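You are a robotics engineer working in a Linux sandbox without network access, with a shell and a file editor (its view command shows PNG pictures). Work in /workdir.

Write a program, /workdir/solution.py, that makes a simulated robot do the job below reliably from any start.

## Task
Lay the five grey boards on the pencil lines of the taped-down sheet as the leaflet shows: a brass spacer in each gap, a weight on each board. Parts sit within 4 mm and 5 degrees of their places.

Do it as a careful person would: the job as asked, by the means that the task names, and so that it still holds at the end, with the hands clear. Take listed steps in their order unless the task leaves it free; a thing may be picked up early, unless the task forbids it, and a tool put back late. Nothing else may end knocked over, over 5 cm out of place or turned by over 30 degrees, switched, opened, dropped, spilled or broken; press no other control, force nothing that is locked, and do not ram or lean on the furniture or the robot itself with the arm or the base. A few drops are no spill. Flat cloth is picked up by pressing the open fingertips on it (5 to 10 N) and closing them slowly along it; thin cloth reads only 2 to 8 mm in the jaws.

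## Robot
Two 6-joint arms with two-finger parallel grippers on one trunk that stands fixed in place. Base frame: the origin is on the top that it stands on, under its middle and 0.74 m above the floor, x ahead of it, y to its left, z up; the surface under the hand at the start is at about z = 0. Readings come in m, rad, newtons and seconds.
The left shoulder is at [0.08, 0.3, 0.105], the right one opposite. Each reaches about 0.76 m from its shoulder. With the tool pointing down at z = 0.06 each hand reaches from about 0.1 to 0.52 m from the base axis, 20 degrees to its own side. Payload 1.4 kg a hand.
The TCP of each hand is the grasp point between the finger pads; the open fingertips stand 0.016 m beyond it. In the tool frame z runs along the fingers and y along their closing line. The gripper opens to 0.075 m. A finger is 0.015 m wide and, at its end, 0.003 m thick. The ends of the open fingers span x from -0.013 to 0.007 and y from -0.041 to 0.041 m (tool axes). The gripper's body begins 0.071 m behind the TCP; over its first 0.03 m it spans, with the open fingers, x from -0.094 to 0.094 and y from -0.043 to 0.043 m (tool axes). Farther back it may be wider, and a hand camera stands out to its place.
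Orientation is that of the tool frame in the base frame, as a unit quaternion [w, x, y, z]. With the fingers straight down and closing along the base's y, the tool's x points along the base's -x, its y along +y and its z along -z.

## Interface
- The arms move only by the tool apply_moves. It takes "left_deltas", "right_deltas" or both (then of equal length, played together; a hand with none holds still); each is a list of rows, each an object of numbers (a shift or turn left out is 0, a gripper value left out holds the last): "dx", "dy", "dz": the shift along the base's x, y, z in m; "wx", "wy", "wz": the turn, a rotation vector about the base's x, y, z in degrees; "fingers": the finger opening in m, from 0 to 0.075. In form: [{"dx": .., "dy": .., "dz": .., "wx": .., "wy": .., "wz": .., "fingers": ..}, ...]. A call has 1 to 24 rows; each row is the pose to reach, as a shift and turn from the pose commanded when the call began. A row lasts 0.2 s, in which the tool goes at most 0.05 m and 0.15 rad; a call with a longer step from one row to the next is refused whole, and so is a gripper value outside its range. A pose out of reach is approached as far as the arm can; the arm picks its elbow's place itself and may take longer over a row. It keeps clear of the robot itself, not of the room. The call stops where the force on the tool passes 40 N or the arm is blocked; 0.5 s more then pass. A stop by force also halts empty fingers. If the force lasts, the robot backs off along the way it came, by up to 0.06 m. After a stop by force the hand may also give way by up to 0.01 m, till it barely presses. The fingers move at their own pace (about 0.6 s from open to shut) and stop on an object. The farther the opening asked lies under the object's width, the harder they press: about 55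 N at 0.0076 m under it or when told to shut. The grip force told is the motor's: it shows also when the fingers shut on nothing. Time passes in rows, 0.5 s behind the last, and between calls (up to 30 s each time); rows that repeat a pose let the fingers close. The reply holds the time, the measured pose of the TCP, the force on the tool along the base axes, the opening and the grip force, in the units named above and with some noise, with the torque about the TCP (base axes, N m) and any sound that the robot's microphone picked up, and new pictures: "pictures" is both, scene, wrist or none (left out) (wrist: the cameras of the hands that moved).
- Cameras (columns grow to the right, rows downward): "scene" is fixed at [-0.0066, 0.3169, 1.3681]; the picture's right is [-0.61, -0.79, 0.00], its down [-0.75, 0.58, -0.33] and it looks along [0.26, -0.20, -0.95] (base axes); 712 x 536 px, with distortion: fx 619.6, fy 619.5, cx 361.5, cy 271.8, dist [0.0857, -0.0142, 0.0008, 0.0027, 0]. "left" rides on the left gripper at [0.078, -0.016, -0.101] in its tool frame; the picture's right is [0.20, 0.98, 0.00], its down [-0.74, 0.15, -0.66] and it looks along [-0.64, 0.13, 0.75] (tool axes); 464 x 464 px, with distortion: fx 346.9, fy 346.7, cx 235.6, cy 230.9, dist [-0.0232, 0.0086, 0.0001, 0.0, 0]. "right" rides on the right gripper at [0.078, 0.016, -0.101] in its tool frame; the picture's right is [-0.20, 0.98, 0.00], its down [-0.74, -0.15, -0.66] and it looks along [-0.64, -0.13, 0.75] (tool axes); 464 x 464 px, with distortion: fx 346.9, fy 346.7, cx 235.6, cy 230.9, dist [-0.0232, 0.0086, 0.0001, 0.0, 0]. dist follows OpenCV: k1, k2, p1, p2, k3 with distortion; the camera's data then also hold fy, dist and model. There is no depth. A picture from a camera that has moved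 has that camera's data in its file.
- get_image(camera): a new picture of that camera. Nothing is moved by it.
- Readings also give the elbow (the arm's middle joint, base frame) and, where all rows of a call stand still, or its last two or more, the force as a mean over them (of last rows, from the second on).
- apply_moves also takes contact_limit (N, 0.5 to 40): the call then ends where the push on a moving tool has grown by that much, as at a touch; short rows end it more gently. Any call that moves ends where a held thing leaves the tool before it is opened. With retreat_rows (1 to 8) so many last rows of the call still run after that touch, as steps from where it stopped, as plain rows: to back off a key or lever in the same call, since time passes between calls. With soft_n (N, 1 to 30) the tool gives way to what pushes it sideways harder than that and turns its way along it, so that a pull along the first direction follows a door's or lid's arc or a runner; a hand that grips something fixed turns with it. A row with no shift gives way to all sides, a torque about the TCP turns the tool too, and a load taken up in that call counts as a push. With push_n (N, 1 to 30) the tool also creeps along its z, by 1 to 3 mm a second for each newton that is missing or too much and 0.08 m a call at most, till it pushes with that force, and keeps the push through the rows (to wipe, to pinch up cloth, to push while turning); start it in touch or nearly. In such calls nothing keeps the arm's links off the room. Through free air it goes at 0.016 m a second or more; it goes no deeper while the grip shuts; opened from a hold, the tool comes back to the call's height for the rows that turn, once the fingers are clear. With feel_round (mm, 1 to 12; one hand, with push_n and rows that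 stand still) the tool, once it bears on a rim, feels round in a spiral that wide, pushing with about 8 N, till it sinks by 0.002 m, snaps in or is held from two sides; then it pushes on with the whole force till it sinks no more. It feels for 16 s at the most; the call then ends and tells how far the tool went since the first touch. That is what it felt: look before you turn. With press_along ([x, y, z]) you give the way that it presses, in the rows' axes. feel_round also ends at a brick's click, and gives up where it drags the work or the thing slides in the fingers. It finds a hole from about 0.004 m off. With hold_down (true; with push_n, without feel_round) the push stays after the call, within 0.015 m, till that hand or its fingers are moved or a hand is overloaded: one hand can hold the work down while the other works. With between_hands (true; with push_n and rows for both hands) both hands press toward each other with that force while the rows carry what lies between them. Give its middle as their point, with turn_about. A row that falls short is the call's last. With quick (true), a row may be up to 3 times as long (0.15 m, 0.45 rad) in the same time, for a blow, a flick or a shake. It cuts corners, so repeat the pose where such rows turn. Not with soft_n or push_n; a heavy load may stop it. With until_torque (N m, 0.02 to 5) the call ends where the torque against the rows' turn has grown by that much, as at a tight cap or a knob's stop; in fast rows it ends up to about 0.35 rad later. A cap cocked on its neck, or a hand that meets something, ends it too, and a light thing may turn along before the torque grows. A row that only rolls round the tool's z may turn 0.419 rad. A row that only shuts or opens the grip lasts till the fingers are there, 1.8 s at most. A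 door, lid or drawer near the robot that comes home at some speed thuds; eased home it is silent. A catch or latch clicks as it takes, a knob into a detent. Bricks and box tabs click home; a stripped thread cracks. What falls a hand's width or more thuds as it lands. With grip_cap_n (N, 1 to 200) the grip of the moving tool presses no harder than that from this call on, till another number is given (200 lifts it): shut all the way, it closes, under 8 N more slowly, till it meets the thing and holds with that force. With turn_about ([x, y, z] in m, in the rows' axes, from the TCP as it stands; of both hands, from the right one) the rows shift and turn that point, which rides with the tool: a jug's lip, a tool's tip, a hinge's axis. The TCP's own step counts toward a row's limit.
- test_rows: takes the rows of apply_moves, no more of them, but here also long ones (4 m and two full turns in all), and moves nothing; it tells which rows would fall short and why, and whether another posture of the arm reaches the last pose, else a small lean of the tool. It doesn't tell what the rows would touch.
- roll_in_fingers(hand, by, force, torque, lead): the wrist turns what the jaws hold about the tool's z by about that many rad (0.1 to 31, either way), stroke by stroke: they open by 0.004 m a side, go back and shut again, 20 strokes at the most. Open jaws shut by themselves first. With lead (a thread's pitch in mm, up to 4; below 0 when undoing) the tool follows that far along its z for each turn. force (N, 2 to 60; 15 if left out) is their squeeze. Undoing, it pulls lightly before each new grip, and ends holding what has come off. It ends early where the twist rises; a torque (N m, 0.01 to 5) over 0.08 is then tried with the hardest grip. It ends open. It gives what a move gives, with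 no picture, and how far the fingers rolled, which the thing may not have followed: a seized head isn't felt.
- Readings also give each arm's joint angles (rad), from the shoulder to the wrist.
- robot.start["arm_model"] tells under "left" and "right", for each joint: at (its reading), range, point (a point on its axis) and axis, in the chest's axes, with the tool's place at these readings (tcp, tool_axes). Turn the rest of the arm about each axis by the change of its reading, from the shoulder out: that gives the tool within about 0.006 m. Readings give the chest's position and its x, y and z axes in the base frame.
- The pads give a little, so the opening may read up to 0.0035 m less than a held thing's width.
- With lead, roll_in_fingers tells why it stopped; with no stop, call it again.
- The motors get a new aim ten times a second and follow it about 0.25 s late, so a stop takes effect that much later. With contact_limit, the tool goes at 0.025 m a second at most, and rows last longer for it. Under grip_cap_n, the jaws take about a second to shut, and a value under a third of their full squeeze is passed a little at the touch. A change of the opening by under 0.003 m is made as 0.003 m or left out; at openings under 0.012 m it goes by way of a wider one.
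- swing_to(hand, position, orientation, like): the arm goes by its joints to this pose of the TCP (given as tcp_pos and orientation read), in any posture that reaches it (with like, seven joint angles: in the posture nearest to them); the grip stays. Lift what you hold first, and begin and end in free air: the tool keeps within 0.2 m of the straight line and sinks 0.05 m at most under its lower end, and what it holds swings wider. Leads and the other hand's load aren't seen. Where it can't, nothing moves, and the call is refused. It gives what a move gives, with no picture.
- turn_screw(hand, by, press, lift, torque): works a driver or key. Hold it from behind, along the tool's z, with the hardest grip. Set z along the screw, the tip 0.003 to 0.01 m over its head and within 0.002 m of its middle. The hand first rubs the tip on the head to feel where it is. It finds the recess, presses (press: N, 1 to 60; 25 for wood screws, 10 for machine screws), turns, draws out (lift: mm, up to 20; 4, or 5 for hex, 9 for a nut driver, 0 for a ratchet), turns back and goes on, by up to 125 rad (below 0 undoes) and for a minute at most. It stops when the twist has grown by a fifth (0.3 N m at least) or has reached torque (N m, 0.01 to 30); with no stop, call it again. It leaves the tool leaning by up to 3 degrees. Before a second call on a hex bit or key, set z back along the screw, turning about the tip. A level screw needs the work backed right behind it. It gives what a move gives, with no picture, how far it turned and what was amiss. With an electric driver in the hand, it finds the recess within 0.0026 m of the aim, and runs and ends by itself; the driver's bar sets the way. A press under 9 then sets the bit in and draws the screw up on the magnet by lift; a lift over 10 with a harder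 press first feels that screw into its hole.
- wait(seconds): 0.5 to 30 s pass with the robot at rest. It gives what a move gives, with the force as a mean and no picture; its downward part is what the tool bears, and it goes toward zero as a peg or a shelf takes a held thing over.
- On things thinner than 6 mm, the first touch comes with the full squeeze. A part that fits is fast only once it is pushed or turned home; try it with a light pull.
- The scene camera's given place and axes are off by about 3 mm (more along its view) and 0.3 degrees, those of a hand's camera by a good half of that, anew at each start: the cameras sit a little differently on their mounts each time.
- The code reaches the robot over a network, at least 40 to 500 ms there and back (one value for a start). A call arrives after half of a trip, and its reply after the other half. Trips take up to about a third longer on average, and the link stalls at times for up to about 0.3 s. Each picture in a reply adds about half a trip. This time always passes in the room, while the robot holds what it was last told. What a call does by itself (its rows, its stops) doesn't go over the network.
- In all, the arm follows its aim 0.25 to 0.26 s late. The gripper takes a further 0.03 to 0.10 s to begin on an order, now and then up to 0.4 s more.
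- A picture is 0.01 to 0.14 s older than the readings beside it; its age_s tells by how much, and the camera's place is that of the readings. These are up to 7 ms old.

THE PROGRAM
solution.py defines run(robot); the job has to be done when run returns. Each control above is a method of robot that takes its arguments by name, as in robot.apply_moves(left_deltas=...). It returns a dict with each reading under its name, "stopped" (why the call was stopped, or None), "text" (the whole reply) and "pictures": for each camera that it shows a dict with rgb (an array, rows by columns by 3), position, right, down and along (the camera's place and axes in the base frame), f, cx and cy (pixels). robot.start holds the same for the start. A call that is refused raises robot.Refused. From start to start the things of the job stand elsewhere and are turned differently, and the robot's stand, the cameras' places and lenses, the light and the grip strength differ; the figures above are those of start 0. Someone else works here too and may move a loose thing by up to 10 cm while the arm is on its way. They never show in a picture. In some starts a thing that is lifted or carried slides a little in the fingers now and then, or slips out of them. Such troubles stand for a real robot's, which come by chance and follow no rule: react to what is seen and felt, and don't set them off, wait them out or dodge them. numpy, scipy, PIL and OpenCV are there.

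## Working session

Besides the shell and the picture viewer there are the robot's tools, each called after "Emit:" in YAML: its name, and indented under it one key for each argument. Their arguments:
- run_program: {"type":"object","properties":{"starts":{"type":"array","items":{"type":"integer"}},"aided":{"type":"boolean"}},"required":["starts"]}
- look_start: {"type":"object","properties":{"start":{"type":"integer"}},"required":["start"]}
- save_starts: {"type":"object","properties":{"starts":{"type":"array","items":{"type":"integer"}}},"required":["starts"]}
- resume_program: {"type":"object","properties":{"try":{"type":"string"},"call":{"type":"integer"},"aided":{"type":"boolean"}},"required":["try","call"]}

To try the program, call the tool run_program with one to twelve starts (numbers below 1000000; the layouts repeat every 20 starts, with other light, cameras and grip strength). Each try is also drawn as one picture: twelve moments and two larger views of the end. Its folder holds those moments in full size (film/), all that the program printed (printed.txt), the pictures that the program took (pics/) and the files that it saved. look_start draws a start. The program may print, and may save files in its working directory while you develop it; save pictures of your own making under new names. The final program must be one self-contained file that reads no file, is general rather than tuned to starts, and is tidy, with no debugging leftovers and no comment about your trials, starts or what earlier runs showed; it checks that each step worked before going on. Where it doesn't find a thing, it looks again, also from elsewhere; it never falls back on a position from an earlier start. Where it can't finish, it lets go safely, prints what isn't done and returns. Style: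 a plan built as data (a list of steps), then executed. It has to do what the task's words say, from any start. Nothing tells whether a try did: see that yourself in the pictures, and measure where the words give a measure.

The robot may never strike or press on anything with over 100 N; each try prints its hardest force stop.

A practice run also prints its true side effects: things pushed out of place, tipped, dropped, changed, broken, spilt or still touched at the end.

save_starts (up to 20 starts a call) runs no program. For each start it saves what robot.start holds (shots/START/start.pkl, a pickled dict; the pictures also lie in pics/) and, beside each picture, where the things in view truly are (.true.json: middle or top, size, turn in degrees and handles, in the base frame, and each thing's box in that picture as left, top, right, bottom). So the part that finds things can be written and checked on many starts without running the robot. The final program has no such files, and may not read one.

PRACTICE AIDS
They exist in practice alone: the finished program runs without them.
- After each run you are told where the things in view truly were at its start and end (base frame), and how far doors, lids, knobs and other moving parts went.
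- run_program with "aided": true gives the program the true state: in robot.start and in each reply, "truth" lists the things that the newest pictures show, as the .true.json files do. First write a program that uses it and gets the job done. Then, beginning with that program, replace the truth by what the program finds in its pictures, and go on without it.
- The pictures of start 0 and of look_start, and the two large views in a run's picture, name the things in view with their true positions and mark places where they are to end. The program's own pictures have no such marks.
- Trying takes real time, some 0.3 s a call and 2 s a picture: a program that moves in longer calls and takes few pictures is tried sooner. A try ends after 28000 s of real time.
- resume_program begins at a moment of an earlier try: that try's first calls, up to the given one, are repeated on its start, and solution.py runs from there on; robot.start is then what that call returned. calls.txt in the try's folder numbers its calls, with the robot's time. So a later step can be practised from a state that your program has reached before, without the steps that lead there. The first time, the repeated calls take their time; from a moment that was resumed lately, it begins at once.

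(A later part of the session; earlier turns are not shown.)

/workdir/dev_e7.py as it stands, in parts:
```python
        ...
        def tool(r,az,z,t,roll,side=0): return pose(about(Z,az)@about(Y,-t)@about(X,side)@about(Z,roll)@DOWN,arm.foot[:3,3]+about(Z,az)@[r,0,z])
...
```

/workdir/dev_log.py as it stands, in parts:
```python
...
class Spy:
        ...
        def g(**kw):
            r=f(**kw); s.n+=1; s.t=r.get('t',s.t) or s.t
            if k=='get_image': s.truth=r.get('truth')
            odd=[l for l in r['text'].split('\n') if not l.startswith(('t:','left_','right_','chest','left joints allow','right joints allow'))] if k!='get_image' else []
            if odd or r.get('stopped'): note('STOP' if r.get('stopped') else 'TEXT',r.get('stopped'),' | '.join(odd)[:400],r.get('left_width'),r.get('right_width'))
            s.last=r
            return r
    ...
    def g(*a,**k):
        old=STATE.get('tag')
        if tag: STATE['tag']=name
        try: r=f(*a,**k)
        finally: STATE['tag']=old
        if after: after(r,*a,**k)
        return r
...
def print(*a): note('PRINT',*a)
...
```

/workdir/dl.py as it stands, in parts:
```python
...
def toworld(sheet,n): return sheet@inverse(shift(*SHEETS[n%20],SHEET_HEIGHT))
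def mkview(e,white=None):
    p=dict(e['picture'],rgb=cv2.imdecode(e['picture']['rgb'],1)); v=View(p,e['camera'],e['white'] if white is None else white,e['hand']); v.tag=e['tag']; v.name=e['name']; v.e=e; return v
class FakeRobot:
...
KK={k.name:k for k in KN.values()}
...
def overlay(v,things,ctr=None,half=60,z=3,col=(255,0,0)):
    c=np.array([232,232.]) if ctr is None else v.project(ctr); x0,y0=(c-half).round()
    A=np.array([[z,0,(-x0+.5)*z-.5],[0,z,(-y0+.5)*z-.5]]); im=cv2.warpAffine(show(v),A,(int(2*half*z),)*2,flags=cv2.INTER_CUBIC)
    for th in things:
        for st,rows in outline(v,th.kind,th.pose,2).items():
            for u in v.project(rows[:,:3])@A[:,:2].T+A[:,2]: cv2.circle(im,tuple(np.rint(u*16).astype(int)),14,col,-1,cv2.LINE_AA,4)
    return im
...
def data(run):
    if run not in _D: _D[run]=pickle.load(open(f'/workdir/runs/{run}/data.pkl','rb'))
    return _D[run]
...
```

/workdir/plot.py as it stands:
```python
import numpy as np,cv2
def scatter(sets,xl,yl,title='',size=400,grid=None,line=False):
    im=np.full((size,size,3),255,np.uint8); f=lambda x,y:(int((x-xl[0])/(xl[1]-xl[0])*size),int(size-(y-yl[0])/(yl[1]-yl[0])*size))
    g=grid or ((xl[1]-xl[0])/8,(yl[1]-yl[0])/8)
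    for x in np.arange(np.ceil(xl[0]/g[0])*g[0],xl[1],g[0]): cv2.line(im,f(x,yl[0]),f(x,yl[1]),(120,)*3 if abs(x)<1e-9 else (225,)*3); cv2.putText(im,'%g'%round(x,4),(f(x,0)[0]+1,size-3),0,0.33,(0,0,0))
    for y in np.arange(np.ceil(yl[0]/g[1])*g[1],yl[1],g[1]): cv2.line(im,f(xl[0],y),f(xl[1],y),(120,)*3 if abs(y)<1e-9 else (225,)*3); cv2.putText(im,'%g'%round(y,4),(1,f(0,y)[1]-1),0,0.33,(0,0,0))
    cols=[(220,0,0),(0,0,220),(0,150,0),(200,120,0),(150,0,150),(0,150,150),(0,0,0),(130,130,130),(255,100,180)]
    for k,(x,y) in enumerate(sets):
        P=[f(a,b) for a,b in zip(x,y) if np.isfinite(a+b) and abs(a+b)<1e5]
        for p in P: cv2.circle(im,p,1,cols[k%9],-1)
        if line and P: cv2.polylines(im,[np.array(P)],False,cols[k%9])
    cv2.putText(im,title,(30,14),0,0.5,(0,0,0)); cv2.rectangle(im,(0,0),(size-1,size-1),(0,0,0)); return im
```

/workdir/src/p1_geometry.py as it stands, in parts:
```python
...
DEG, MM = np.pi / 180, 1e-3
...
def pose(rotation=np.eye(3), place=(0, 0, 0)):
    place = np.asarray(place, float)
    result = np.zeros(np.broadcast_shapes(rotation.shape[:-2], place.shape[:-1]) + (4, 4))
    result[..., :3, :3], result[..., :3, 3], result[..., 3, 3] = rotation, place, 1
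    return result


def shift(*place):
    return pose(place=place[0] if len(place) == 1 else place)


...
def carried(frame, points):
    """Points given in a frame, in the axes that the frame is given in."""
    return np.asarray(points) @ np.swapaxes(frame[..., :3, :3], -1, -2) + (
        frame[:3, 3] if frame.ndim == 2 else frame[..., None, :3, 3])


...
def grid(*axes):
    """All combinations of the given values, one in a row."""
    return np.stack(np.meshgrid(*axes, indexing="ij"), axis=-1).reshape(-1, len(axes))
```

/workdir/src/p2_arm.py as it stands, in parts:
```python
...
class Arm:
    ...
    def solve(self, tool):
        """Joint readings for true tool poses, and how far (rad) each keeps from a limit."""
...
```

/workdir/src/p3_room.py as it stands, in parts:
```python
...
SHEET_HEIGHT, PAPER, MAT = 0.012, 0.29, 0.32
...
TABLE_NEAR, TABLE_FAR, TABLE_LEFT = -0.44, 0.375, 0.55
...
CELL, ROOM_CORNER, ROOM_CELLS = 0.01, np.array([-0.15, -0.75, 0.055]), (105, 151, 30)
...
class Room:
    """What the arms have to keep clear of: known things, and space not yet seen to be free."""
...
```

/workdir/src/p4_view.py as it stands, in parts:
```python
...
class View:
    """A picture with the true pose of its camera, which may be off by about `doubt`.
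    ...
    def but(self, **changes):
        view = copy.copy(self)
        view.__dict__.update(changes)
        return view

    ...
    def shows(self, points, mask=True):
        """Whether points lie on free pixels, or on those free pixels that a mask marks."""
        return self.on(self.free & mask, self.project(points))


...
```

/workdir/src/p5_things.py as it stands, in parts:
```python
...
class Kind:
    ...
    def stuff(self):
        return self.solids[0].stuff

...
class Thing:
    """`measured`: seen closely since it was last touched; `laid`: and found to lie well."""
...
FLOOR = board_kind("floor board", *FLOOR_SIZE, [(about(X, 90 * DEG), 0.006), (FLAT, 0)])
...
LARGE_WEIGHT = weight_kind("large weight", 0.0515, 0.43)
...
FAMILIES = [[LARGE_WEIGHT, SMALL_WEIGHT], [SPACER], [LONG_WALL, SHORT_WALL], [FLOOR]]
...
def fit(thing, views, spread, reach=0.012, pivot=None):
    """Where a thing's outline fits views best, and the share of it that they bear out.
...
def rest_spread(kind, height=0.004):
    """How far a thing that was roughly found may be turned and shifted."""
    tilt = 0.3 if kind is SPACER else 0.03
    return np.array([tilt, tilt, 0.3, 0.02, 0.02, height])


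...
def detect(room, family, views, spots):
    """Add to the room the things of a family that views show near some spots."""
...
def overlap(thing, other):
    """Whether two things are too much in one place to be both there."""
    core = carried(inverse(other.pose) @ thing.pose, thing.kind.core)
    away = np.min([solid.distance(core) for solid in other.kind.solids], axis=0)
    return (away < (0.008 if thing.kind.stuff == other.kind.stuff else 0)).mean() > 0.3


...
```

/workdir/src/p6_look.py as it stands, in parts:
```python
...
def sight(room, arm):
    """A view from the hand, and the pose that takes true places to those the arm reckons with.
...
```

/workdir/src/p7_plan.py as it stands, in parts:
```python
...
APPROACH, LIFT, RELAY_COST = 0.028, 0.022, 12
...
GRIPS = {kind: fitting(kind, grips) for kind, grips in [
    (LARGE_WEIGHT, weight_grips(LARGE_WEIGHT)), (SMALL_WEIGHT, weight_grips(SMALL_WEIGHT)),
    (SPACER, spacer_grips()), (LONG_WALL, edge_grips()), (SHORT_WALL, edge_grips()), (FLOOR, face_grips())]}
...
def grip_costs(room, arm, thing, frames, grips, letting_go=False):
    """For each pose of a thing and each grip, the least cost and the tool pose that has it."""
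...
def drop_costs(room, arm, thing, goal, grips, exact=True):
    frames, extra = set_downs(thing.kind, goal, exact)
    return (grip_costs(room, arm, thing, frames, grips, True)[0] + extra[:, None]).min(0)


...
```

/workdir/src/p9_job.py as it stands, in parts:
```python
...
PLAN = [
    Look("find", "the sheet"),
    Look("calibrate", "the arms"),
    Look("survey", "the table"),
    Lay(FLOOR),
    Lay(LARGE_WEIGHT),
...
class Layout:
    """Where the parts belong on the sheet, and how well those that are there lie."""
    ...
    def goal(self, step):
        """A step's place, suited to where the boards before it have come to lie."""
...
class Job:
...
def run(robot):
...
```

Emit:
run_program:
  starts: [102,104,105,106,107,108,109,111,113,116,117,118]
  aided: true

```text
start 102: the program ran to its end; ended at 1506 s after 565 calls; force stops 0; side effects: none; picture: runs/019_start102/film.png
truly, at the start (base frame, m): grey floor board middle [0.515, -0.2, 0.061], turned 0.0 degrees; long wall board middle [0.472, 0.49, 0.021], turned -88.0 degrees; long wall board middle [0.472, 0.4, 0.021], turned -92.0 degrees; short wall board middle [0.322, 0.49, 0.021], turned -91.0 degrees; short wall board middle [0.327, 0.396, 0.021], turned -92.0 degrees; brass spacer middle [0.442, -0.244, 0.012], turned 53.0 degrees; brass spacer middle [0.11, -0.135, 0.012], turned 141.0 degrees; brass spacer middle [0.297, -0.018, 0.014], turned -100.0 degrees; brass spacer middle [0.212, -0.037, 0.012], turned -44.0 degrees; large iron weight middle [0.492, -0.059, 0.022], turned -100.0 degrees; small iron weight middle [0.408, -0.137, 0.022], turned -115.0 degrees; small iron weight middle [0.598, -0.109, 0.022], turned 178.0 degrees; small iron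 weight middle [0.623, -0.248, 0.022], turned -71.0 degrees; small iron weight middle [0.128, -0.009, 0.022], turned 86.0 degrees; six-sided bottom board middle [0.33, -0.375, 0.059], turned -180.0 degrees; pressing pad middle [0.465, -0.375, 0.015], turned -90.0 degrees
truly, at the end (base frame, m): grey floor board middle [0.376, 0.16, 0.013], turned -90.0 degrees; long wall board middle [0.472, 0.49, 0.021], turned -88.0 degrees; long wall board middle [0.472, 0.4, 0.021], turned -92.0 degrees; short wall board middle [0.322, 0.49, 0.021], turned -91.0 degrees; short wall board middle [0.327, 0.396, 0.021], turned -92.0 degrees; brass spacer middle [0.11, -0.135, 0.012], turned 141.0 degrees; brass spacer middle [0.212, -0.037, 0.012], turned -44.0 degrees; small iron weight middle [0.598, -0.109, 0.022], turned 178.0 degrees; small iron weight middle [0.623, -0.248, 0.022], turned -71.0 degrees; small iron weight middle [0.128, -0.009, 0.022], turned 86.0 degrees; small wall board middle [0.31, -0.515, 0.029], turned -90.0 degrees; six-sided bottom board middle [0.33, -0.375, 0.059], turned -180.0 degrees; small wall board middle [0.346, -0.515, 0.029], turned -90.0 degrees; small wall board middle [0.382, -0.515, 0.029], turned -90.0 degrees; small wall board middle [0.418, -0.515, 0.029], turned -90.0 degrees; small wall board middle [0.454, -0.515, 0.029], turned -90.0 degrees

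start 104: the program ran to its end; ended at 1162 s after 552 calls; force stops 0; side effects: none; picture: runs/019_start104/film.png
truly, at the start (base frame, m): grey floor board middle [0.465, -0.35, 0.061], turned 0.0 degrees; long wall board middle [0.419, 0.344, 0.021], turned -92.0 degrees; long wall board middle [0.422, 0.25, 0.021], turned -92.0 degrees; short wall board middle [0.279, 0.346, 0.021], turned -87.0 degrees; short wall board middle [0.279, 0.243, 0.021], turned -88.0 degrees; brass spacer middle [0.425, -0.226, 0.012], turned 3.0 degrees; brass spacer middle [0.522, -0.235, 0.012], turned 149.0 degrees; brass spacer middle [0.399, -0.409, 0.012], turned -1.0 degrees; large iron weight middle [0.367, -0.282, 0.022], turned 84.0 degrees; small iron weight middle [0.154, -0.211, 0.022], turned 126.0 degrees; small iron weight middle [0.621, -0.322, 0.022], turned -77.0 degrees; small iron weight middle [0.623, -0.231, 0.022], turned 63.0 degrees; small iron weight middle [0.158, -0.375, 0.022], turned 100.0 degrees; pressing pad middle [0.415, -0.525, 0.015], turned -90.0 degrees; six-sided bottom board middle [0.28, -0.525, 0.059], turned -180.0 degrees; leaflet middle [0.594, 0.04, 0.133], turned -90.0 degrees
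truly, at the end (base frame, m): grey floor board middle [0.324, 0.01, 0.013], turned -90.0 degrees; long wall board middle [0.324, -0.079, 0.013], turned -90.0 degrees; long wall board middle [0.325, 0.098, 0.013], turned -90.0 degrees; short wall board middle [0.421, 0.009, 0.013], turned 180.0 degrees; short wall board middle [0.227, 0.01, 0.013], turned -180.0 degrees; brass spacer middle [0.325, 0.069, 0.024], turned -90.0 degrees; brass spacer middle [0.324, -0.049, 0.024], turned 91.0 degrees; brass spacer middle [0.257, 0.011, 0.024], turned 180.0 degrees; brass spacer middle [0.393, 0.011, 0.024], turned -180.0 degrees; large iron weight middle [0.325, 0.011, 0.036], turned 86.0 degrees; small iron weight middle [0.421, 0.009, 0.036], turned 178.0 degrees; small iron weight middle [0.324, 0.097, 0.036], turned -48.0 degrees; small iron weight middle [0.325, -0.08, 0.036], turned 52.0 degrees; small iron weight middle [0.225, 0.009, 0.036], turned 28.0 degrees; six-sided bottom board middle [0.28, -0.525, 0.059], turned -180.0 degrees; small wall board middle [0.26, -0.665, 0.029], turned -90.0 degrees

start 105: the program ran to its end; ended at 1496 s after 684 calls; force stops 0; side effects: none; picture: runs/019_start105/film.png
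truly, at the start (base frame, m): grey floor board middle [0.515, -0.1, 0.061], turned 0.0 degrees; long wall board middle [0.469, 0.592, 0.021], turned -86.0 degrees; long wall board middle [0.472, 0.498, 0.021], turned -89.0 degrees; short wall board middle [0.324, 0.586, 0.021], turned -89.0 degrees; short wall board middle [0.332, 0.495, 0.021], turned -92.0 degrees; brass spacer middle [0.661, 0.024, 0.012], turned -96.0 degrees; brass spacer middle [0.155, -0.17, 0.012], turned -157.0 degrees; brass spacer middle [0.64, -0.135, 0.012], turned -9.0 degrees; brass spacer middle [0.411, 0.017, 0.012], turned 88.0 degrees; large iron weight middle [0.501, 0.053, 0.022], turned -92.0 degrees; small iron weight middle [0.397, -0.131, 0.022], turned 11.0 degrees; small iron weight middle [0.403, -0.056, 0.022], turned 72.0 degrees; small iron weight middle [0.114, 0.004, 0.022], turned 17.0 degrees; small iron weight middle [0.45, -0.189, 0.022], turned -170.0 degrees; six-sided bottom board middle [0.33, -0.275, 0.059], turned -180.0 degrees; pressing pad middle [0.465, -0.275, 0.015], turned -90.0 degrees
truly, at the end (base frame, m): grey floor board middle [0.375, 0.259, 0.013], turned -90.0 degrees; long wall board middle [0.374, 0.172, 0.013], turned -90.0 degrees; long wall board middle [0.376, 0.347, 0.013], turned -90.0 degrees; short wall board middle [0.277, 0.26, 0.013], turned 0.0 degrees; short wall board middle [0.473, 0.261, 0.013], turned 0.0 degrees; brass spacer middle [0.373, 0.201, 0.024], turned -89.0 degrees; brass spacer middle [0.307, 0.26, 0.024], turned 180.0 degrees; brass spacer middle [0.375, 0.319, 0.024], turned 90.0 degrees; brass spacer middle [0.443, 0.26, 0.024], turned 0.0 degrees; large iron weight middle [0.374, 0.261, 0.036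], turned -95.0 degrees; small iron weight middle [0.375, 0.349, 0.036], turned 24.0 degrees; small iron weight middle [0.473, 0.261, 0.036], turned 85.0 degrees; small iron weight middle [0.275, 0.259, 0.036], turned -114.0 degrees; small iron weight middle [0.373, 0.169, 0.036], turned -106.0 degrees; small wall board middle [0.31, -0.415, 0.029], turned -90.0 degrees; small wall board middle [0.346, -0.415, 0.029], turned -90.0 degrees

start 106: the program ran to its end; ended at 3651 s after 1400 calls; force stops 0; side effects: none; picture: runs/019_start106/film.png
truly, at the start (base frame, m): grey floor board middle [0.365, -0.2, 0.061], turned 0.0 degrees; long wall board middle [0.322, 0.49, 0.021], turned -88.0 degrees; long wall board middle [0.322, 0.4, 0.021], turned -92.0 degrees; short wall board middle [0.172, 0.49, 0.021], turned -91.0 degrees; short wall board middle [0.167, 0.406, 0.021], turned -83.0 degrees; brass spacer middle [0.258, -0.115, 0.012], turned 83.0 degrees; brass spacer middle [0.302, -0.195, 0.012], turned 178.0 degrees; brass spacer middle [0.417, -0.3, 0.012], turned 19.0 degrees; large iron weight middle [0.522, -0.161, 0.022], turned 145.0 degrees; small iron weight middle [0.485, -0.067, 0.022], turned -138.0 degrees; small iron weight middle [0.303, -0.271, 0.022], turned 32.0 degrees; small iron weight middle [0.276, -0.032, 0.022], turned 95.0 degrees; small iron weight middle [0.396, -0.101, 0.022], turned -77.0 degrees; leaflet middle [0.501, 0.193, 0.133], turned -90.0 degrees; pressing pad middle [0.315, -0.375, 0.015], turned -90.0 degrees; six-sided bottom board middle [0.18, -0.375, 0.059], turned -180.0 degrees
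truly, at the end (base frame, m): grey floor board middle [0.224, 0.16, 0.013], turned -90.0 degrees; long wall board middle [0.224, 0.072, 0.013], turned -90.0 degrees; long wall board middle [0.226, 0.248, 0.013], turned -90.0 degrees; short wall board middle [0.323, 0.162, 0.013], turned 180.0 degrees; short wall board middle [0.127, 0.159, 0.013], turned 180.0 degrees; brass spacer middle [0.292, 0.158, 0.024], turned 0.0 degrees; brass spacer middle [0.226, 0.22, 0.024], turned -89.0 degrees; brass spacer middle [0.155, 0.16, 0.024], turned 180.0 degrees; brass spacer middle [0.225, 0.101, 0.024], turned 91.0 degrees; large iron weight middle [0.222, 0.159, 0.036], turned -171.0 degrees; small iron weight middle [0.126, 0.16, 0.036], turned -105.0 degrees; small iron weight middle [0.225, 0.071, 0.036], turned 70.0 degrees; small iron weight middle [0.324, 0.159, 0.036], turned 95.0 degrees; small iron weight middle [0.226, 0.251, 0.036], turned -93.0 degrees; small wall board middle [0.16, -0.515, 0.029], turned -90.0 degrees; six-sided bottom board middle [0.18, -0.375, 0.059], turned -180.0 degrees

start 107: the program ran to its end; ended at 1247 s after 634 calls; force stops 0; side effects: none; picture: runs/019_start107/film.png
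truly, at the start (base frame, m): grey floor board middle [0.465, -0.15, 0.061], turned 0.0 degrees; long wall board middle [0.429, 0.533, 0.021], turned -86.0 degrees; long wall board middle [0.419, 0.451, 0.021], turned -96.0 degrees; short wall board middle [0.279, 0.535, 0.021], turned -84.0 degrees; short wall board middle [0.272, 0.45, 0.021], turned -87.0 degrees; brass spacer middle [0.171, 0.037, 0.012], turned -100.0 degrees; brass spacer middle [0.152, -0.081, 0.012], turned 55.0 degrees; brass spacer middle [0.317, -0.087, 0.012], turned -180.0 degrees; brass spacer middle [0.549, -0.101, 0.012], turned -123.0 degrees; large iron weight middle [0.438, -0.038, 0.022], turned -102.0 degrees; small iron weight middle [0.372, -0.147, 0.022], turned -1.0 degrees; small iron weight middle [0.357, -0.086, 0.022], turned -133.0 degrees; small iron weight middle [0.35, 0.018, 0.022], turned 8.0 degrees; small iron weight middle [0.29, -0.219, 0.022], turned 168.0 degrees; pressing pad middle [0.415, -0.325, 0.015], turned -90.0 degrees; six-sided bottom board middle [0.28, -0.325, 0.059], turned -180.0 degrees
truly, at the end (base frame, m): grey floor board middle [0.325, 0.209, 0.013], turned -90.0 degrees; long wall board middle [0.325, 0.122, 0.013], turned -90.0 degrees; long wall board middle [0.325, 0.296, 0.013], turned -90.0 degrees; short wall board middle [0.229, 0.211, 0.013], turned 180.0 degrees; short wall board middle [0.422, 0.21, 0.013], turned 0.0 degrees; brass spacer middle [0.325, 0.267, 0.024], turned -90.0 degrees; brass spacer middle [0.393, 0.209, 0.024], turned -1.0 degrees; brass spacer middle [0.325, 0.151, 0.024], turned -90.0 degrees; brass spacer middle [0.257, 0.212, 0.024], turned 0.0 degrees; large iron weight middle [0.324, 0.21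, 0.036], turned -104.0 degrees; small iron weight middle [0.325, 0.121, 0.036], turned 26.0 degrees; small iron weight middle [0.325, 0.298, 0.036], turned -128.0 degrees; small iron weight middle [0.423, 0.208, 0.036], turned 36.0 degrees; small iron weight middle [0.225, 0.21, 0.036], turned -95.0 degrees; small wall board middle [0.26, -0.465, 0.029], turned -90.0 degrees; small wall board middle [0.296, -0.465, 0.029], turned -90.0 degrees

start 108: the program ran to its end; ended at 1511 s after 584 calls; force stops 0; side effects: none; picture: runs/019_start108/film.png
truly, at the start (base frame, m): grey floor board middle [0.515, -0.3, 0.061], turned 0.0 degrees; long wall board middle [0.469, 0.385, 0.021], turned -91.0 degrees; long wall board middle [0.464, 0.305, 0.021], turned -84.0 degrees; short wall board middle [0.324, 0.382, 0.021], turned -91.0 degrees; short wall board middle [0.322, 0.3, 0.021], turned -87.0 degrees; brass spacer middle [0.453, -0.248, 0.012], turned 1.0 degrees; brass spacer middle [0.385, -0.15, 0.009], turned 180.0 degrees; brass spacer middle [0.09, -0.112, 0.012], turned 112.0 degrees; brass spacer middle [0.236, -0.398, 0.012], turned -111.0 degrees; large iron weight middle [0.61, -0.344, 0.022], turned 112.0 degrees; small iron weight middle [0.467, -0.38, 0.022], turned -154.0 degrees; small iron weight middle [0.115, -0.174, 0.022], turned -150.0 degrees; small iron weight middle [0.444, -0.139, 0.022], turned 179.0 degrees; small iron weight middle [0.398, -0.262, 0.022], turned -9.0 degrees; six-sided bottom board middle [0.33, -0.475, 0.059], turned -180.0 degrees; small wall board middle [0.31, -0.615, 0.029], turned -90.0 degrees
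truly, at the end (base frame, m): grey floor board middle [0.376, 0.061, 0.013], turned -90.0 degrees; long wall board middle [0.375, -0.028, 0.013], turned -90.0 degrees; long wall board middle [0.375, 0.149, 0.013], turned -90.0 degrees; short wall board middle [0.278, 0.059, 0.013], turned -180.0 degrees; short wall board middle [0.472, 0.061, 0.013], turned 180.0 degrees; brass spacer middle [0.377, 0.12, 0.024], turned 90.0 degrees; brass spacer middle [0.488, -0.134, 0.009], turned -163.0 degrees; brass spacer middle [0.443, 0.059, 0.024], turned 180.0 degrees; brass spacer middle [0.375, 0.002, 0.024], turned -90.0 degrees; large iron weight middle [0.375, 0.059, 0.036], turned 149.0 degrees; small iron weight middle [0.467, -0.38, 0.022], turned -154.0 degrees; small iron weight middle [0.115, -0.174, 0.022], turned -150.0 degrees; small iron weight middle [0.514, -0.125, 0.022], turned -173.0 degrees; small iron weight middle [0.398, -0.262, 0.022], turned -9.0 degrees; six-sided bottom board middle [0.33, -0.475, 0.059], turned -180.0 degrees; small wall board middle [0.31, -0.615, 0.029], turned -90.0 degrees

start 109: the program ran to its end; ended at 279 s after 99 calls; force stops 0; side effects: none; picture: runs/019_start109/film.png
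truly, at the start (base frame, m): grey floor board middle [0.515, -0.3, 0.061], turned 0.0 degrees; long wall board middle [0.471, 0.385, 0.021], turned -90.0 degrees; long wall board middle [0.465, 0.306, 0.021], turned -85.0 degrees; short wall board middle [0.318, 0.394, 0.021], turned -83.0 degrees; short wall board middle [0.327, 0.309, 0.021], turned -90.0 degrees; brass spacer middle [0.583, -0.193, 0.012], turned -108.0 degrees; brass spacer middle [0.661, -0.183, 0.012], turned 162.0 degrees; brass spacer middle [0.206, -0.272, 0.012], turned 49.0 degrees; brass spacer middle [0.349, -0.358, 0.017], turned -162.0 degrees; large iron weight middle [0.403, -0.184, 0.022], turned 11.0 degrees; small iron weight middle [0.375, -0.121, 0.022], turned 153.0 degrees; small iron weight middle [0.148, -0.132, 0.022], turned 82.0 degrees; small iron weight middle [0.453, -0.257, 0.022], turned -52.0 degrees; pressing pad middle [0.465, -0.475, 0.015], turned -90.0 degrees; leaflet middle [0.644, 0.09, 0.133], turned -90.0 degrees
truly, at the end (base frame, m): grey floor board middle [0.515, -0.3, 0.061], turned 0.0 degrees; long wall board middle [0.471, 0.385, 0.021], turned -90.0 degrees; long wall board middle [0.465, 0.306, 0.021], turned -85.0 degrees; short wall board middle [0.318, 0.394, 0.021], turned -83.0 degrees; short wall board middle [0.327, 0.309, 0.021], turned -90.0 degrees; brass spacer middle [0.583, -0.193, 0.012], turned -108.0 degrees; brass spacer middle [0.661, -0.183, 0.012], turned 162.0 degrees; brass spacer middle [0.206, -0.272, 0.012], turned 49.0 degrees; brass spacer middle [0.349, -0.358, 0.017], turned -162.0 degrees; large iron weight middle [0.403, -0.184, 0.022], turned 11.0 degrees; small iron weight middle [0.375, -0.121, 0.022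], turned 153.0 degrees; small iron weight middle [0.148, -0.132, 0.022], turned 82.0 degrees; small iron weight middle [0.453, -0.257, 0.022], turned -52.0 degrees; small iron weight middle [0.13, -0.348, 0.022], turned 21.0 degrees; six-sided bottom board middle [0.33, -0.475, 0.059], turned -180.0 degrees; small wall board middle [0.31, -0.615, 0.029], turned -90.0 degrees

start 111: the program ran to its end; ended at 1235 s after 562 calls; force stops 0; side effects: none; picture: runs/019_start111/film.png
truly, at the start (base frame, m): grey floor board middle [0.515, -0.1, 0.061], turned 0.0 degrees; long wall board middle [0.476, 0.593, 0.021], turned -91.0 degrees; long wall board middle [0.472, 0.5, 0.021], turned -92.0 degrees; short wall board middle [0.318, 0.585, 0.021], turned -83.0 degrees; short wall board middle [0.312, 0.491, 0.021], turned -90.0 degrees; brass spacer middle [0.337, -0.015, 0.021], turned 35.0 degrees; brass spacer middle [0.179, -0.152, 0.012], turned -105.0 degrees; brass spacer middle [0.439, -0.114, 0.012], turned -178.0 degrees; brass spacer middle [0.401, -0.183, 0.012], turned -90.0 degrees; large iron weight middle [0.426, -0.01, 0.022], turned 66.0 degrees; small iron weight middle [0.234, -0.05, 0.022], turned -173.0 degrees; small iron weight middle [0.433, 0.071, 0.022], turned -10.0 degrees; small iron weight middle [0.649, -0.028, 0.022], turned 133.0 degrees; small iron weight middle [0.537, 0.014, 0.022], turned -41.0 degrees; six-sided bottom board middle [0.33, -0.275, 0.059], turned -180.0 degrees; pressing pad middle [0.465, -0.275, 0.015], turned -90.0 degrees
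truly, at the end (base frame, m): grey floor board middle [0.376, 0.26, 0.013], turned -90.0 degrees; long wall board middle [0.375, 0.348, 0.013], turned -90.0 degrees; long wall board middle [0.375, 0.173, 0.013], turned -90.0 degrees; short wall board middle [0.279, 0.26, 0.013], turned 0.0 degrees; short wall board middle [0.473, 0.26, 0.013], turned 0.0 degrees; brass spacer middle [0.444, 0.26, 0.024], turned 0.0 degrees; brass spacer middle [0.376, 0.318, 0.024], turned -90.0 degrees; brass spacer middle [0.377, 0.203, 0.024], turned -90.0 degrees; brass spacer middle [0.308, 0.259, 0.024], turned 0.0 degrees; large iron weight middle [0.374, 0.26, 0.036], turned 73.0 degrees; small iron weight middle [0.474, 0.259, 0.036], turned -126.0 degrees; small iron weight middle [0.376, 0.347, 0.036], turned -8.0 degrees; small iron weight middle [0.276, 0.26, 0.036], turned 168.0 degrees; small iron weight middle [0.375, 0.171, 0.036], turned -38.0 degrees; small wall board middle [0.31, -0.415, 0.029], turned -90.0 degrees; small wall board middle [0.346, -0.415, 0.029], turned -90.0 degrees

start 113: the program ran to its end; ended at 1468 s after 722 calls; force stops 0; side effects: none; picture: runs/019_start113/film.png
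truly, at the start (base frame, m): grey floor board middle [0.515, -0.1, 0.061], turned 0.0 degrees; long wall board middle [0.478, 0.583, 0.021], turned -93.0 degrees; long wall board middle [0.467, 0.503, 0.021], turned -88.0 degrees; short wall board middle [0.33, 0.584, 0.021], turned -94.0 degrees; short wall board middle [0.321, 0.499, 0.021], turned -87.0 degrees; brass spacer middle [0.693, -0.102, 0.012], turned -66.0 degrees; brass spacer middle [0.106, -0.099, 0.012], turned -34.0 degrees; brass spacer middle [0.422, -0.098, 0.012], turned -61.0 degrees; brass spacer middle [0.317, -0.127, 0.021], turned -26.0 degrees; large iron weight middle [0.492, 0.04, 0.022], turned 157.0 degrees; small iron weight middle [0.395, 0.056, 0.022], turned 139.0 degrees; small iron weight middle [0.16, 0.153, 0.022], turned -180.0 degrees; small iron weight middle [0.643, -0.027, 0.022], turned 41.0 degrees; small iron weight middle [0.388, -0.173, 0.022], turned -172.0 degrees; six-sided bottom board middle [0.33, -0.275, 0.059], turned -180.0 degrees; pressing pad middle [0.465, -0.275, 0.015], turned -90.0 degrees
truly, at the end (base frame, m): grey floor board middle [0.374, 0.259, 0.013], turned -90.0 degrees; long wall board middle [0.376, 0.347, 0.013], turned -90.0 degrees; long wall board middle [0.375, 0.172, 0.013], turned -90.0 degrees; short wall board middle [0.276, 0.261, 0.013], turned -180.0 degrees; short wall board middle [0.472, 0.26, 0.013], turned 180.0 degrees; brass spacer middle [0.305, 0.259, 0.024], turned 1.0 degrees; brass spacer middle [0.442, 0.261, 0.024], turned 0.0 degrees; brass spacer middle [0.374, 0.201, 0.024], turned -89.0 degrees; brass spacer middle [0.377, 0.318, 0.024], turned 90.0 degrees; large iron weight middle [0.374, 0.259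, 0.036], turned 159.0 degrees; small iron weight middle [0.474, 0.258, 0.036], turned 153.0 degrees; small iron weight middle [0.375, 0.35, 0.036], turned -115.0 degrees; small iron weight middle [0.274, 0.258, 0.036], turned 80.0 degrees; small iron weight middle [0.374, 0.172, 0.036], turned -171.0 degrees; small wall board middle [0.31, -0.415, 0.029], turned -90.0 degrees; small wall board middle [0.346, -0.415, 0.029], turned -90.0 degrees

start 116: the program ran to its end; ended at 1282 s after 572 calls; force stops 0; side effects: none; picture: runs/019_start116/film.png
truly, at the start (base frame, m): grey floor board middle [0.418, -0.25, 0.061], turned 0.0 degrees; long wall board middle [0.366, 0.438, 0.021], turned -86.0 degrees; long wall board middle [0.369, 0.352, 0.021], turned -87.0 degrees; short wall board middle [0.218, 0.448, 0.021], turned -93.0 degrees; short wall board middle [0.215, 0.353, 0.021], turned -85.0 degrees; brass spacer middle [0.183, -0.096, 0.021], turned 101.0 degrees; brass spacer middle [0.213, -0.219, 0.021], turned -173.0 degrees; brass spacer middle [0.238, -0.314, 0.012], turned 97.0 degrees; brass spacer middle [0.019, -0.148, 0.012], turned 149.0 degrees; large iron weight middle [0.302, -0.125, 0.022], turned 180.0 degrees; small iron weight middle [0.335, -0.195, 0.022], turned -92.0 degrees; small iron weight middle [0.538, -0.162, 0.022], turned -123.0 degrees; small iron weight middle [0.375, -0.133, 0.022], turned 14.0 degrees; small iron weight middle [0.333, -0.283, 0.022], turned -13.0 degrees; pressing pad middle [0.365, -0.425, 0.015], turned -90.0 degrees; six-sided bottom board middle [0.23, -0.425, 0.059], turned -180.0 degrees
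truly, at the end (base frame, m): grey floor board middle [0.275, 0.111, 0.013], turned -90.0 degrees; long wall board middle [0.275, 0.023, 0.013], turned -90.0 degrees; long wall board middle [0.275, 0.199, 0.013], turned -90.0 degrees; short wall board middle [0.372, 0.11, 0.013], turned -180.0 degrees; short wall board middle [0.177, 0.11, 0.013], turned -180.0 degrees; brass spacer middle [0.343, 0.11, 0.024], turned 0.0 degrees; brass spacer middle [0.276, 0.169, 0.024], turned -89.0 degrees; brass spacer middle [0.275, 0.053, 0.024], turned -90.0 degrees; brass spacer middle [0.206, 0.111, 0.024], turned -180.0 degrees; large iron weight middle [0.276, 0.11, 0.036], turned -173.0 degrees; small iron weight middle [0.275, 0.198, 0.036], turned -12.0 degrees; small iron weight middle [0.176, 0.109, 0.036], turned -90.0 degrees; small iron weight middle [0.373, 0.109, 0.036], turned 40.0 degrees; small iron weight middle [0.273, 0.02, 0.036], turned -6.0 degrees; six-sided bottom board middle [0.23, -0.425, 0.059], turned -180.0 degrees; small wall board middle [0.21, -0.565, 0.029], turned -90.0 degrees

start 117: the program ran to its end; ended at 2007 s after 860 calls; force stops 0; side effects: none; picture: runs/019_start117/film.png
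truly, at the start (base frame, m): grey floor board middle [0.415, -0.15, 0.061], turned 0.0 degrees; long wall board middle [0.372, 0.54, 0.021], turned -88.0 degrees; long wall board middle [0.372, 0.45, 0.021], turned -92.0 degrees; short wall board middle [0.222, 0.54, 0.021], turned -91.0 degrees; short wall board middle [0.22, 0.457, 0.021], turned -87.0 degrees; brass spacer middle [0.493, -0.032, 0.012], turned -153.0 degrees; brass spacer middle [0.338, -0.023, 0.012], turned -113.0 degrees; brass spacer middle [0.086, -0.108, 0.012], turned 99.0 degrees; brass spacer middle [0.348, -0.157, 0.012], turned 91.0 degrees; large iron weight middle [0.497, -0.23, 0.022], turned -23.0 degrees; small iron weight middle [0.574, -0.056, 0.022], turned -178.0 degrees; small iron weight middle [0.265, -0.249, 0.022], turned 105.0 degrees; small iron weight middle [0.297, -0.088, 0.022], turned 91.0 degrees; small iron weight middle [0.04, 0.12, 0.022], turned -23.0 degrees; pressing pad middle [0.365, -0.325, 0.015], turned -90.0 degrees; leaflet middle [0.544, 0.24, 0.133], turned -90.0 degrees
truly, at the end (base frame, m): grey floor board middle [0.274, 0.209, 0.013], turned -90.0 degrees; long wall board middle [0.275, 0.122, 0.013], turned -90.0 degrees; long wall board middle [0.275, 0.297, 0.013], turned -91.0 degrees; short wall board middle [0.222, 0.54, 0.021], turned -91.0 degrees; short wall board middle [0.372, 0.209, 0.013], turned 180.0 degrees; brass spacer middle [0.493, -0.032, 0.012], turned -153.0 degrees; brass spacer middle [0.338, -0.023, 0.012], turned -113.0 degrees; brass spacer middle [0.086, -0.108, 0.012], turned 99.0 degrees; large iron weight middle [0.274, 0.209, 0.036], turned 77.0 degrees; small iron weight middle [0.574, -0.056, 0.022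], turned -178.0 degrees; small iron weight middle [0.04, 0.12, 0.022], turned -23.0 degrees; six-sided bottom board middle [0.23, -0.325, 0.059], turned -180.0 degrees

start 118: the program ran to its end; ended at 1688 s after 695 calls; force stops 0; side effects: none; picture: runs/019_start118/film.png
truly, at the start (base frame, m): grey floor board middle [0.465, -0.3, 0.061], turned 0.0 degrees; long wall board middle [0.419, 0.391, 0.021], turned -96.0 degrees; long wall board middle [0.422, 0.3, 0.021], turned -92.0 degrees; short wall board middle [0.275, 0.389, 0.021], turned -99.0 degrees; short wall board middle [0.278, 0.298, 0.021], turned -81.0 degrees; brass spacer middle [0.148, -0.227, 0.012], turned -147.0 degrees; brass spacer middle [0.193, -0.196, 0.009], turned -2.0 degrees; brass spacer middle [0.31, -0.286, 0.02], turned 95.0 degrees; brass spacer middle [0.489, -0.187, 0.012], turned -85.0 degrees; large iron weight middle [0.353, -0.347, 0.022], turned 107.0 degrees; small iron weight middle [0.38, -0.208, 0.022], turned 128.0 degrees; small iron weight middle [0.418, -0.35, 0.022], turned 174.0 degrees; small iron weight middle [0.617, -0.342, 0.022], turned -172.0 degrees; small iron weight middle [0.624, -0.212, 0.022], turned 162.0 degrees; pressing pad middle [0.415, -0.475, 0.015], turned -90.0 degrees; six-sided bottom board middle [0.28, -0.475, 0.059], turned -180.0 degrees
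truly, at the end (base frame, m): grey floor board middle [0.325, 0.06, 0.013], turned -90.0 degrees; long wall board middle [0.325, -0.028, 0.013], turned -90.0 degrees; long wall board middle [0.325, 0.148, 0.013], turned -90.0 degrees; short wall board middle [0.228, 0.06, 0.013], turned 180.0 degrees; short wall board middle [0.424, 0.06, 0.013], turned -180.0 degrees; brass spacer middle [0.326, 0.001, 0.024], turned -89.0 degrees; brass spacer middle [0.257, 0.06, 0.024], turned 180.0 degrees; brass spacer middle [0.393, 0.061, 0.024], turned -180.0 degrees; brass spacer middle [0.324, 0.12, 0.024], turned -90.0 degrees; large iron weight middle [0.326, 0.06, 0.036], turned 134.0 degrees; small iron weight middle [0.324, 0.149, 0.036], turned -170.0 degrees; small iron weight middle [0.425, 0.058, 0.036], turned -150.0 degrees; small iron weight middle [0.322, -0.028, 0.036], turned -169.0 degrees; small iron weight middle [0.224, 0.061, 0.036], turned -143.0 degrees; six-sided bottom board middle [0.28, -0.475, 0.059], turned -180.0 degrees; small wall board middle [0.26, -0.615, 0.029], turned -90.0 degrees
```

```bash
cd /workdir; for n in 109 102; do echo "== $n"; python ev.py 019_start$n | cut -c1-420 | head -14; done; grep -c . runs/019_start*/printed.txt | tr '\n' ' '; cat runs/019_start*/events.txt | grep "STOP\|TEXT" | cut -c14-170 | sed 's/[0-9.]\+/#/g' | sort | uniq -c | sort -rn | head
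```

```text
== 109
 stock13
97 flboM: !no way was found to move a floor board
97 flboM: !no way was found to move a floor board
97 flboM: !no way was found to move a floor board
97 flboM: !no way was found to move a floor board
97 flboM: !no way was found to move a floor board
97 flboM: !no way was found to move a floor board
97 flboM: !no way was found to move a floor board
97 flboM: !no way was found to move a floor board
97 flboM: !no way was found to move a floor board !too many tries to lay floor board (middle). !lay floor board (middle), lay large weight (middle), lay long wall (ri END 44 views
== 102
 stock13
100 flboM: Rc17t40w2 l45(.75,2mm,0°) w1.8 put l47(.87,13mm,4°) => 3.22 [4.0 12.2 0.0] [-0.1 0.0 3.9]
124 flboM: l49(.79,1mm,0°) pushL[010]t0 l51(.81,1mm,0°) => 0.99 [3.9 0.4 0.1] [0.1 0.2 -0.1]
141 flboM: l53(.86,0mm,0°) pushL[100]t21 l55(.85,1mm,0°) => 0.21 [0.7 0.5 0.0] [-0.1 0.1 0.4] stock13 !no large weight was found stock13 NOWAY right [21.9 -9.9 109.5 69.1 92.4 18.5] [145.0 -21.7 118.6 83.0 126.2 93.8] stock13 !no large weight was found stock13 stock13 !no large weight was found stock13 stock13 !no large weight was found stock13 stock13 !no large weight was found stock13 stock13 !no large weight was f
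runs/019_start102/printed.txt:0 runs/019_start104/printed.txt:0 runs/019_start105/printed.txt:0 runs/019_start106/printed.txt:0 runs/019_start107/printed.txt:0 runs/019_start108/printed.txt:0 runs/019_start109/printed.txt:0 runs/019_start111/printed.txt:0 runs/019_start113/printed.txt:0 runs/019_start116/printed.txt:0 runs/019_start117/printed.txt:0 runs/019_start118/printed.txt:0       2 TEXT None right hand out of reach, approached as far as the arm can: row # (row #: the arm would meet the other arm; short by # m and # rad) # #
      2 STOP stopped in row # (left hand): the held thing left the tool; the commanded pose is now the measured one stopped in row # (left hand): the held thing left
      1 STOP stopped in row # (right hand): the held thing left the tool; the commanded pose is now the measured one stopped in row # (right hand): the held thing le
```

```bash
cd /workdir && cat >> dl.py <<'EOF'
def jobat(run,call):
    """offline job restored at the checkpoint nearest to a call"""
    d=data(run); n=int(run.split('start')[1]); k=min(d['points'],key=lambda c:abs(c-call)); p=pickle.loads(d['points'][k]); job=Job(FakeRobot(n))
    for a,e,(pic,free) in zip(job.arms,p['arms'],p['sights']):
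        a.__dict__.update(e); a.sight=View(dict(pic,rgb=np.zeros((464,464,3),np.uint8)),np.eye(4)); a.sight.free=np.unpackbits(free)[:464*464].reshape(464,464)>0
    job.room=Room(p['sheet'],job.arms,p['white']); job.room.full=np.unpackbits(p['full'])[:job.room.full.size].reshape(ROOM_CELLS)>0
    job.room.things=[Thing(KK[nm],*e) for nm,*e in p['things']]; job.layout=Layout(p['sheet']); job.layout.parts={PLAN[k]:job.room.things[i] for k,i in p['parts'].items()}
    return job
def listing(room): return '; '.join('%s %s t%.0f'%(t.kind.name[0]+t.kind.name.split()[-1][:2],(t.middle*1e3).round(),np.arccos(min(1,abs(t.pose[2,2])))/DEG) for t in room.things)
EOF
python - <<'EOF'
from dl import *
job=jobat('019_start109',97); room=job.room; fl=[t for t in room.things if t.kind is FLOOR]; print([ (t.middle*1e3).round() for t in fl],fl[0].pose[:3,:3])
G=GRIPS[FLOOR]; goal=job.layout.goal(PLAN[3])
for a in job.arms:
    p=grip_costs(room,a,fl[0],[fl[0].pose],G)[0][0]; dr=drop_costs(room,a,fl[0],goal,G); print(a.name,a.errors[0]/DEG,np.isfinite(p).sum(),np.isfinite(dr).sum(),np.isfinite(p+dr).sum(),p.min(),dr.min())
    for nm,c in (('pick',p),('drop',dr)): print(nm,sorted({(round(G[i].tool[0,3]*1e3),round(np.arctan2(G[i].tool[1,0],G[i].tool[0,0])/DEG)) for i in np.flatnonzero(np.isfinite(c))}))
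d=data('019_start102'); E=d['views']; W=toworld(d['sheet'],102); at=carried(W,[.492,-.059,.022])
print([(i,t['centre']) for i,e in enumerate(E) for t in e['truth'] or [] if t['name']=='large iron weight'][::25])
c=[i for i,e in enumerate(E[:120]) if e['name']!='scene' and e['tag']=='look_round' and mkview(e).shows(at)]; print(c)
ims=[]
for i in c[:4]:
    v=mkview(E[i]); th=Thing(LARGE_WEIGHT,shift(at*[1,1,0])); im=overlay(v,[],at,60,2); ims.append(im)
    m=v.but(smooth=np.dstack([v.stuff['iron'],v.stuff['brass'],v.stuff['table']*.5]).astype(np.float32)); ims.append(overlay(m,[th],at,60,2,(255,255,255))); print(i,v.name,fit(th,[v],rest_spread(LARGE_WEIGHT))[1])
cv2.imwrite('v/a.png',np.vstack([np.hstack(ims[::2]),np.hstack(ims[1::2])])[...,::-1])
EOF
```

```text
[array([ 518., -303.,   61.])] [[-0.01  0.    1.  ]
 [ 1.    0.01  0.01]
 [-0.01  1.   -0.  ]]
left [ 0.05 -0.33 -0.19 -1.16  0.31  1.96] 0 148 0 inf 6.445657434486047
pick []
drop [(-48, -50), (-48, -40), (-48, -30), (-48, -20), (-48, -10), (-48, 0), (-48, 10), (-48, 20), (-48, 30), (-48, 40), (-48, 50), (-24, -50), (-24, -40), (-24, -30), (-24, -20), (-24, -10), (-24, 0), (-24, 10), (-24, 20), (-24, 30), (-24, 40), (-24, 50), (0, -50), (0, -40), (0, -30), (0, -20), (0, -10), (0, 0), (0, 10), (0, 30), (0, 40), (0, 50), (24, -50), (24, -40), (24, -30), (24, -20), (24, -10), (24, 0), (24, 10), (24, 20), (24, 40), (24, 50), (48, -50), (48, -40), (48, -30), (48, -20), (48, -10), (48, 0), (48, 10), (48, 20), (48, 40), (48, 50)]
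right [ 0.4  -0.52  0.01 -1.14  1.   -1.48] 0 165 0 inf 6.360702681356712
pick []
drop [(-48, -50), (-48, -40), (-48, -30), (-48, -20), (-48, -10), (-48, 0), (-48, 10), (-48, 20), (-48, 30), (-48, 40), (-48, 50), (-24, -50), (-24, -40), (-24, -30), (-24, -20), (-24, -10), (-24, 0), (-24, 10), (-24, 20), (-24, 30), (-24, 40), (-24, 50), (0, -50), (0, -40), (0, -30), (0, -20), (0, -10), (0, 0), (0, 10), (0, 20), (0, 30), (0, 40), (0, 50), (24, -50), (24, -40), (24, -30), (24, -20), (24, -10), (24, 0), (24, 10), (24, 20), (24, 30), (24, 40), (24, 50), (48, -50), (48, -40), (48, -30), (48, -20), (48, -10), (48, 0), (48, 10), (48, 20), (48, 30), (48, 40), (48, 50)]
[(2, [0.492, -0.059, 0.022]), (47, [0.492, -0.059, 0.022]), (101, [0.492, -0.059, 0.022]), (146, [0.492, -0.059, 0.022]), (201, [0.492, -0.059, 0.022])]
[35, 40, 42, 68, 72, 73, 88, 93, 109, 113, 115]
35 right 0.702146317248811
40 right 0.7560032028020308
42 right 0.8447930546038083
68 right 0.8953149003241287
```

View /workdir/v/a.png

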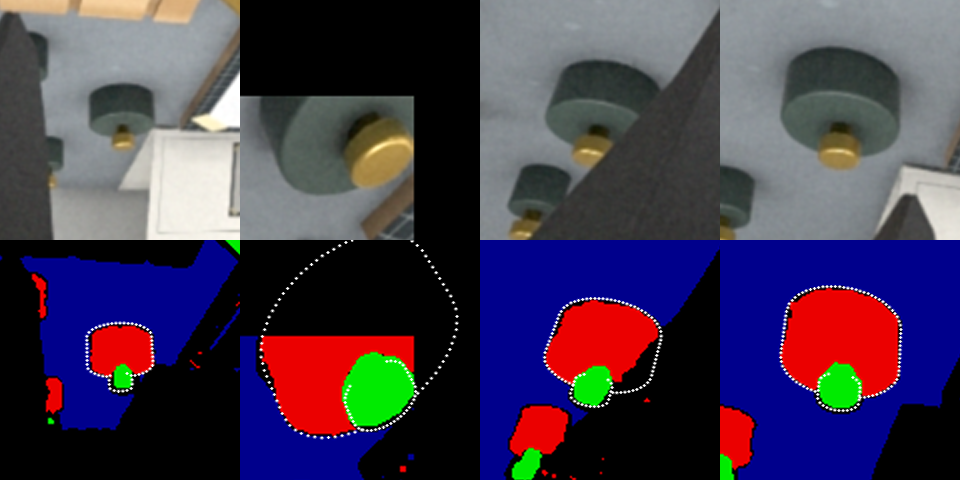

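```bash
cd /workdir && cat > t46.py <<'EOF'
from dl import *
import dl
job=jobat('019_start109',97); room=job.room; fl=[t for t in room.things if t.kind is FLOOR][0]; a=job.arms[1]; G=GRIPS[FLOOR]
tools=shift(0,0,.006)@(fl.pose@FLOOR.symmetries)[:,None]@[g.tool for g in G]
sl=[a.solve(f)[1] for f in (tools,tools@shift(0,0,-APPROACH),shift(0,0,LIFT)@tools)]; print([s.max().round(3) for s in sl],np.min(sl,0).max())
i=np.unravel_index(np.min(sl,0).argmax(),sl[0].shape); print(a.solve(tools[i])[0]/DEG,a.solve(tools[i]@shift(0,0,-APPROACH))[0]/DEG)
job=jobat('019_start102',141); print(listing(job.room))
d=data('019_start102'); E=d['views']; V=[mkview(e) for e in E[57:82] if e['name']!='scene']; at=carried(toworld(d['sheet'],102),[.492,-.059,0.])
_i=identify
def idf(room,family,spot,views):
    r=_i(room,family,spot,views); print('identify',(spot*1e3).round(),len(views),'%.2f'%r[0],r[1].kind.name,(r[1].middle*1e3).round(),[o.kind.name for o in room.things if overlap(r[1],o)]); return r
dl.identify=idf; print(at); detect(job.room,FAMILIES[0],V,at[None])
EOF
python t46.py
```

```text
[np.float64(0.115), np.float64(-0.021), np.float64(0.023)] -0.020775261244795784
[  8.65  43.39  56.33  81.43 119.56 -81.21] [ 10.44  45.    48.02  89.2  119.53 -79.13]
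swe [133.  -9.  13.] t0; swe [ 414. -137.   12.] t0; swe [ 628. -249.   12.] t0; swe [ 604. -109.   12.] t0; ssp [ 114. -133.    5.] t1; ssp [ 448. -244.    6.] t0; ssp [218. -34.   5.] t0; ssp [303. -14.  10.] t37; swa [331. 396.  22.] t0; lwa [477. 400.  22.] t1; swa [327. 490.  21.] t1; lwa [476. 490.  22.] t1; fbo [384. 160.  13.] t0
[ 0.5  -0.06  0.  ]
identify [485. -55.  13.] 3 0.89 large weight [497. -59.  13.] []
```

```bash
cd /workdir && cat > t46.py <<'EOF'
from dl import *
import dl
job=jobat('019_start102',141); room=job.room
d=data('019_start102'); E=d['views']; S=[i for i,e in enumerate(E) if e['name']=='scene']; print(S[:8]); at=carried(toworld(d['sheet'],102),[.492,-.059,0.])
_i=identify
def idf(room,family,spot,views):
    r=_i(room,family,spot,views); print('identify',(spot*1e3).round(),len(views),'%.2f'%r[0],r[1].kind.name,(r[1].middle*1e3).round(),[o.kind.name for o in room.things if overlap(r[1],o)]); return r
dl.identify=idf
spots=carried(room.sheet,grid(np.arange(TABLE_NEAR+.02,TABLE_FAR-.01,.03),np.arange(TABLE_LEFT-.04,-.75,-.03),[-SHEET_HEIGHT]))
for a,b in list(zip(S,S[1:]))[2:5]:
    room.things=[t for t in room.things if t.kind is not LARGE_WEIGHT]
    sc=mkview(E[a]); V=[mkview(e) for e in E[a+1:b] if e['tag']=='look_round']; P=at+grid(*[np.linspace(-0.018, 0.018, 7)] * 2, [0.02])
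    print(a,b,len(V),'scene: shows',sc.shows(P).mean(),'iron',sc.shows(P,sc.stuff['iron']).mean(),'nontable',sc.shows(P,~sc.stuff['table']).mean()); detect(room,FAMILIES[0],V,spots)
EOF
python t46.py
```

```text
[0, 1, 22, 57, 58, 78, 79, 98]
22 57 22 scene: shows 0.0 iron 0.0 nontable 0.0
identify [508. -64.  13.] 3 0.84 large weight [497. -58.  13.] []
identify [460. -48.  13.] 2 0.80 large weight [496. -58.  13.] ['large weight']
identify [460. -72.  13.] 1 0.72 large weight [495. -58.  14.] ['large weight']
identify [ 684. -600.   13.] 1 0.11 small weight [ 678. -596.   15.] []
57 58 0 scene: shows 0.0 iron 0.0 nontable 0.0
58 78 19 scene: shows 0.0 iron 0.0 nontable 0.0
identify [484. -52.  13.] 3 0.89 large weight [497. -59.  13.] []
identify [336. 676.  13.] 2 0.18 small weight [324. 703.  17.] []
identify [356. 688.  13.] 2 0.15 large weight [359. 717.  15.] []
identify [336. 700.  13.] 2 0.21 large weight [334. 723.  15.] []
identify [368. 708.  13.] 2 0.15 large weight [376. 726.  14.] []
identify [316. 688.  13.] 2 0.22 small weight [324. 712.  15.] []
identify [532. -76.  13.] 1 0.03 large weight [549. -90.  26.] []
identify [460. -52.  13.] 2 0.91 large weight [498. -59.  12.] ['large weight']
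identify [304. 708.  13.] 1 0.26 small weight [302. 721.  14.] []
```

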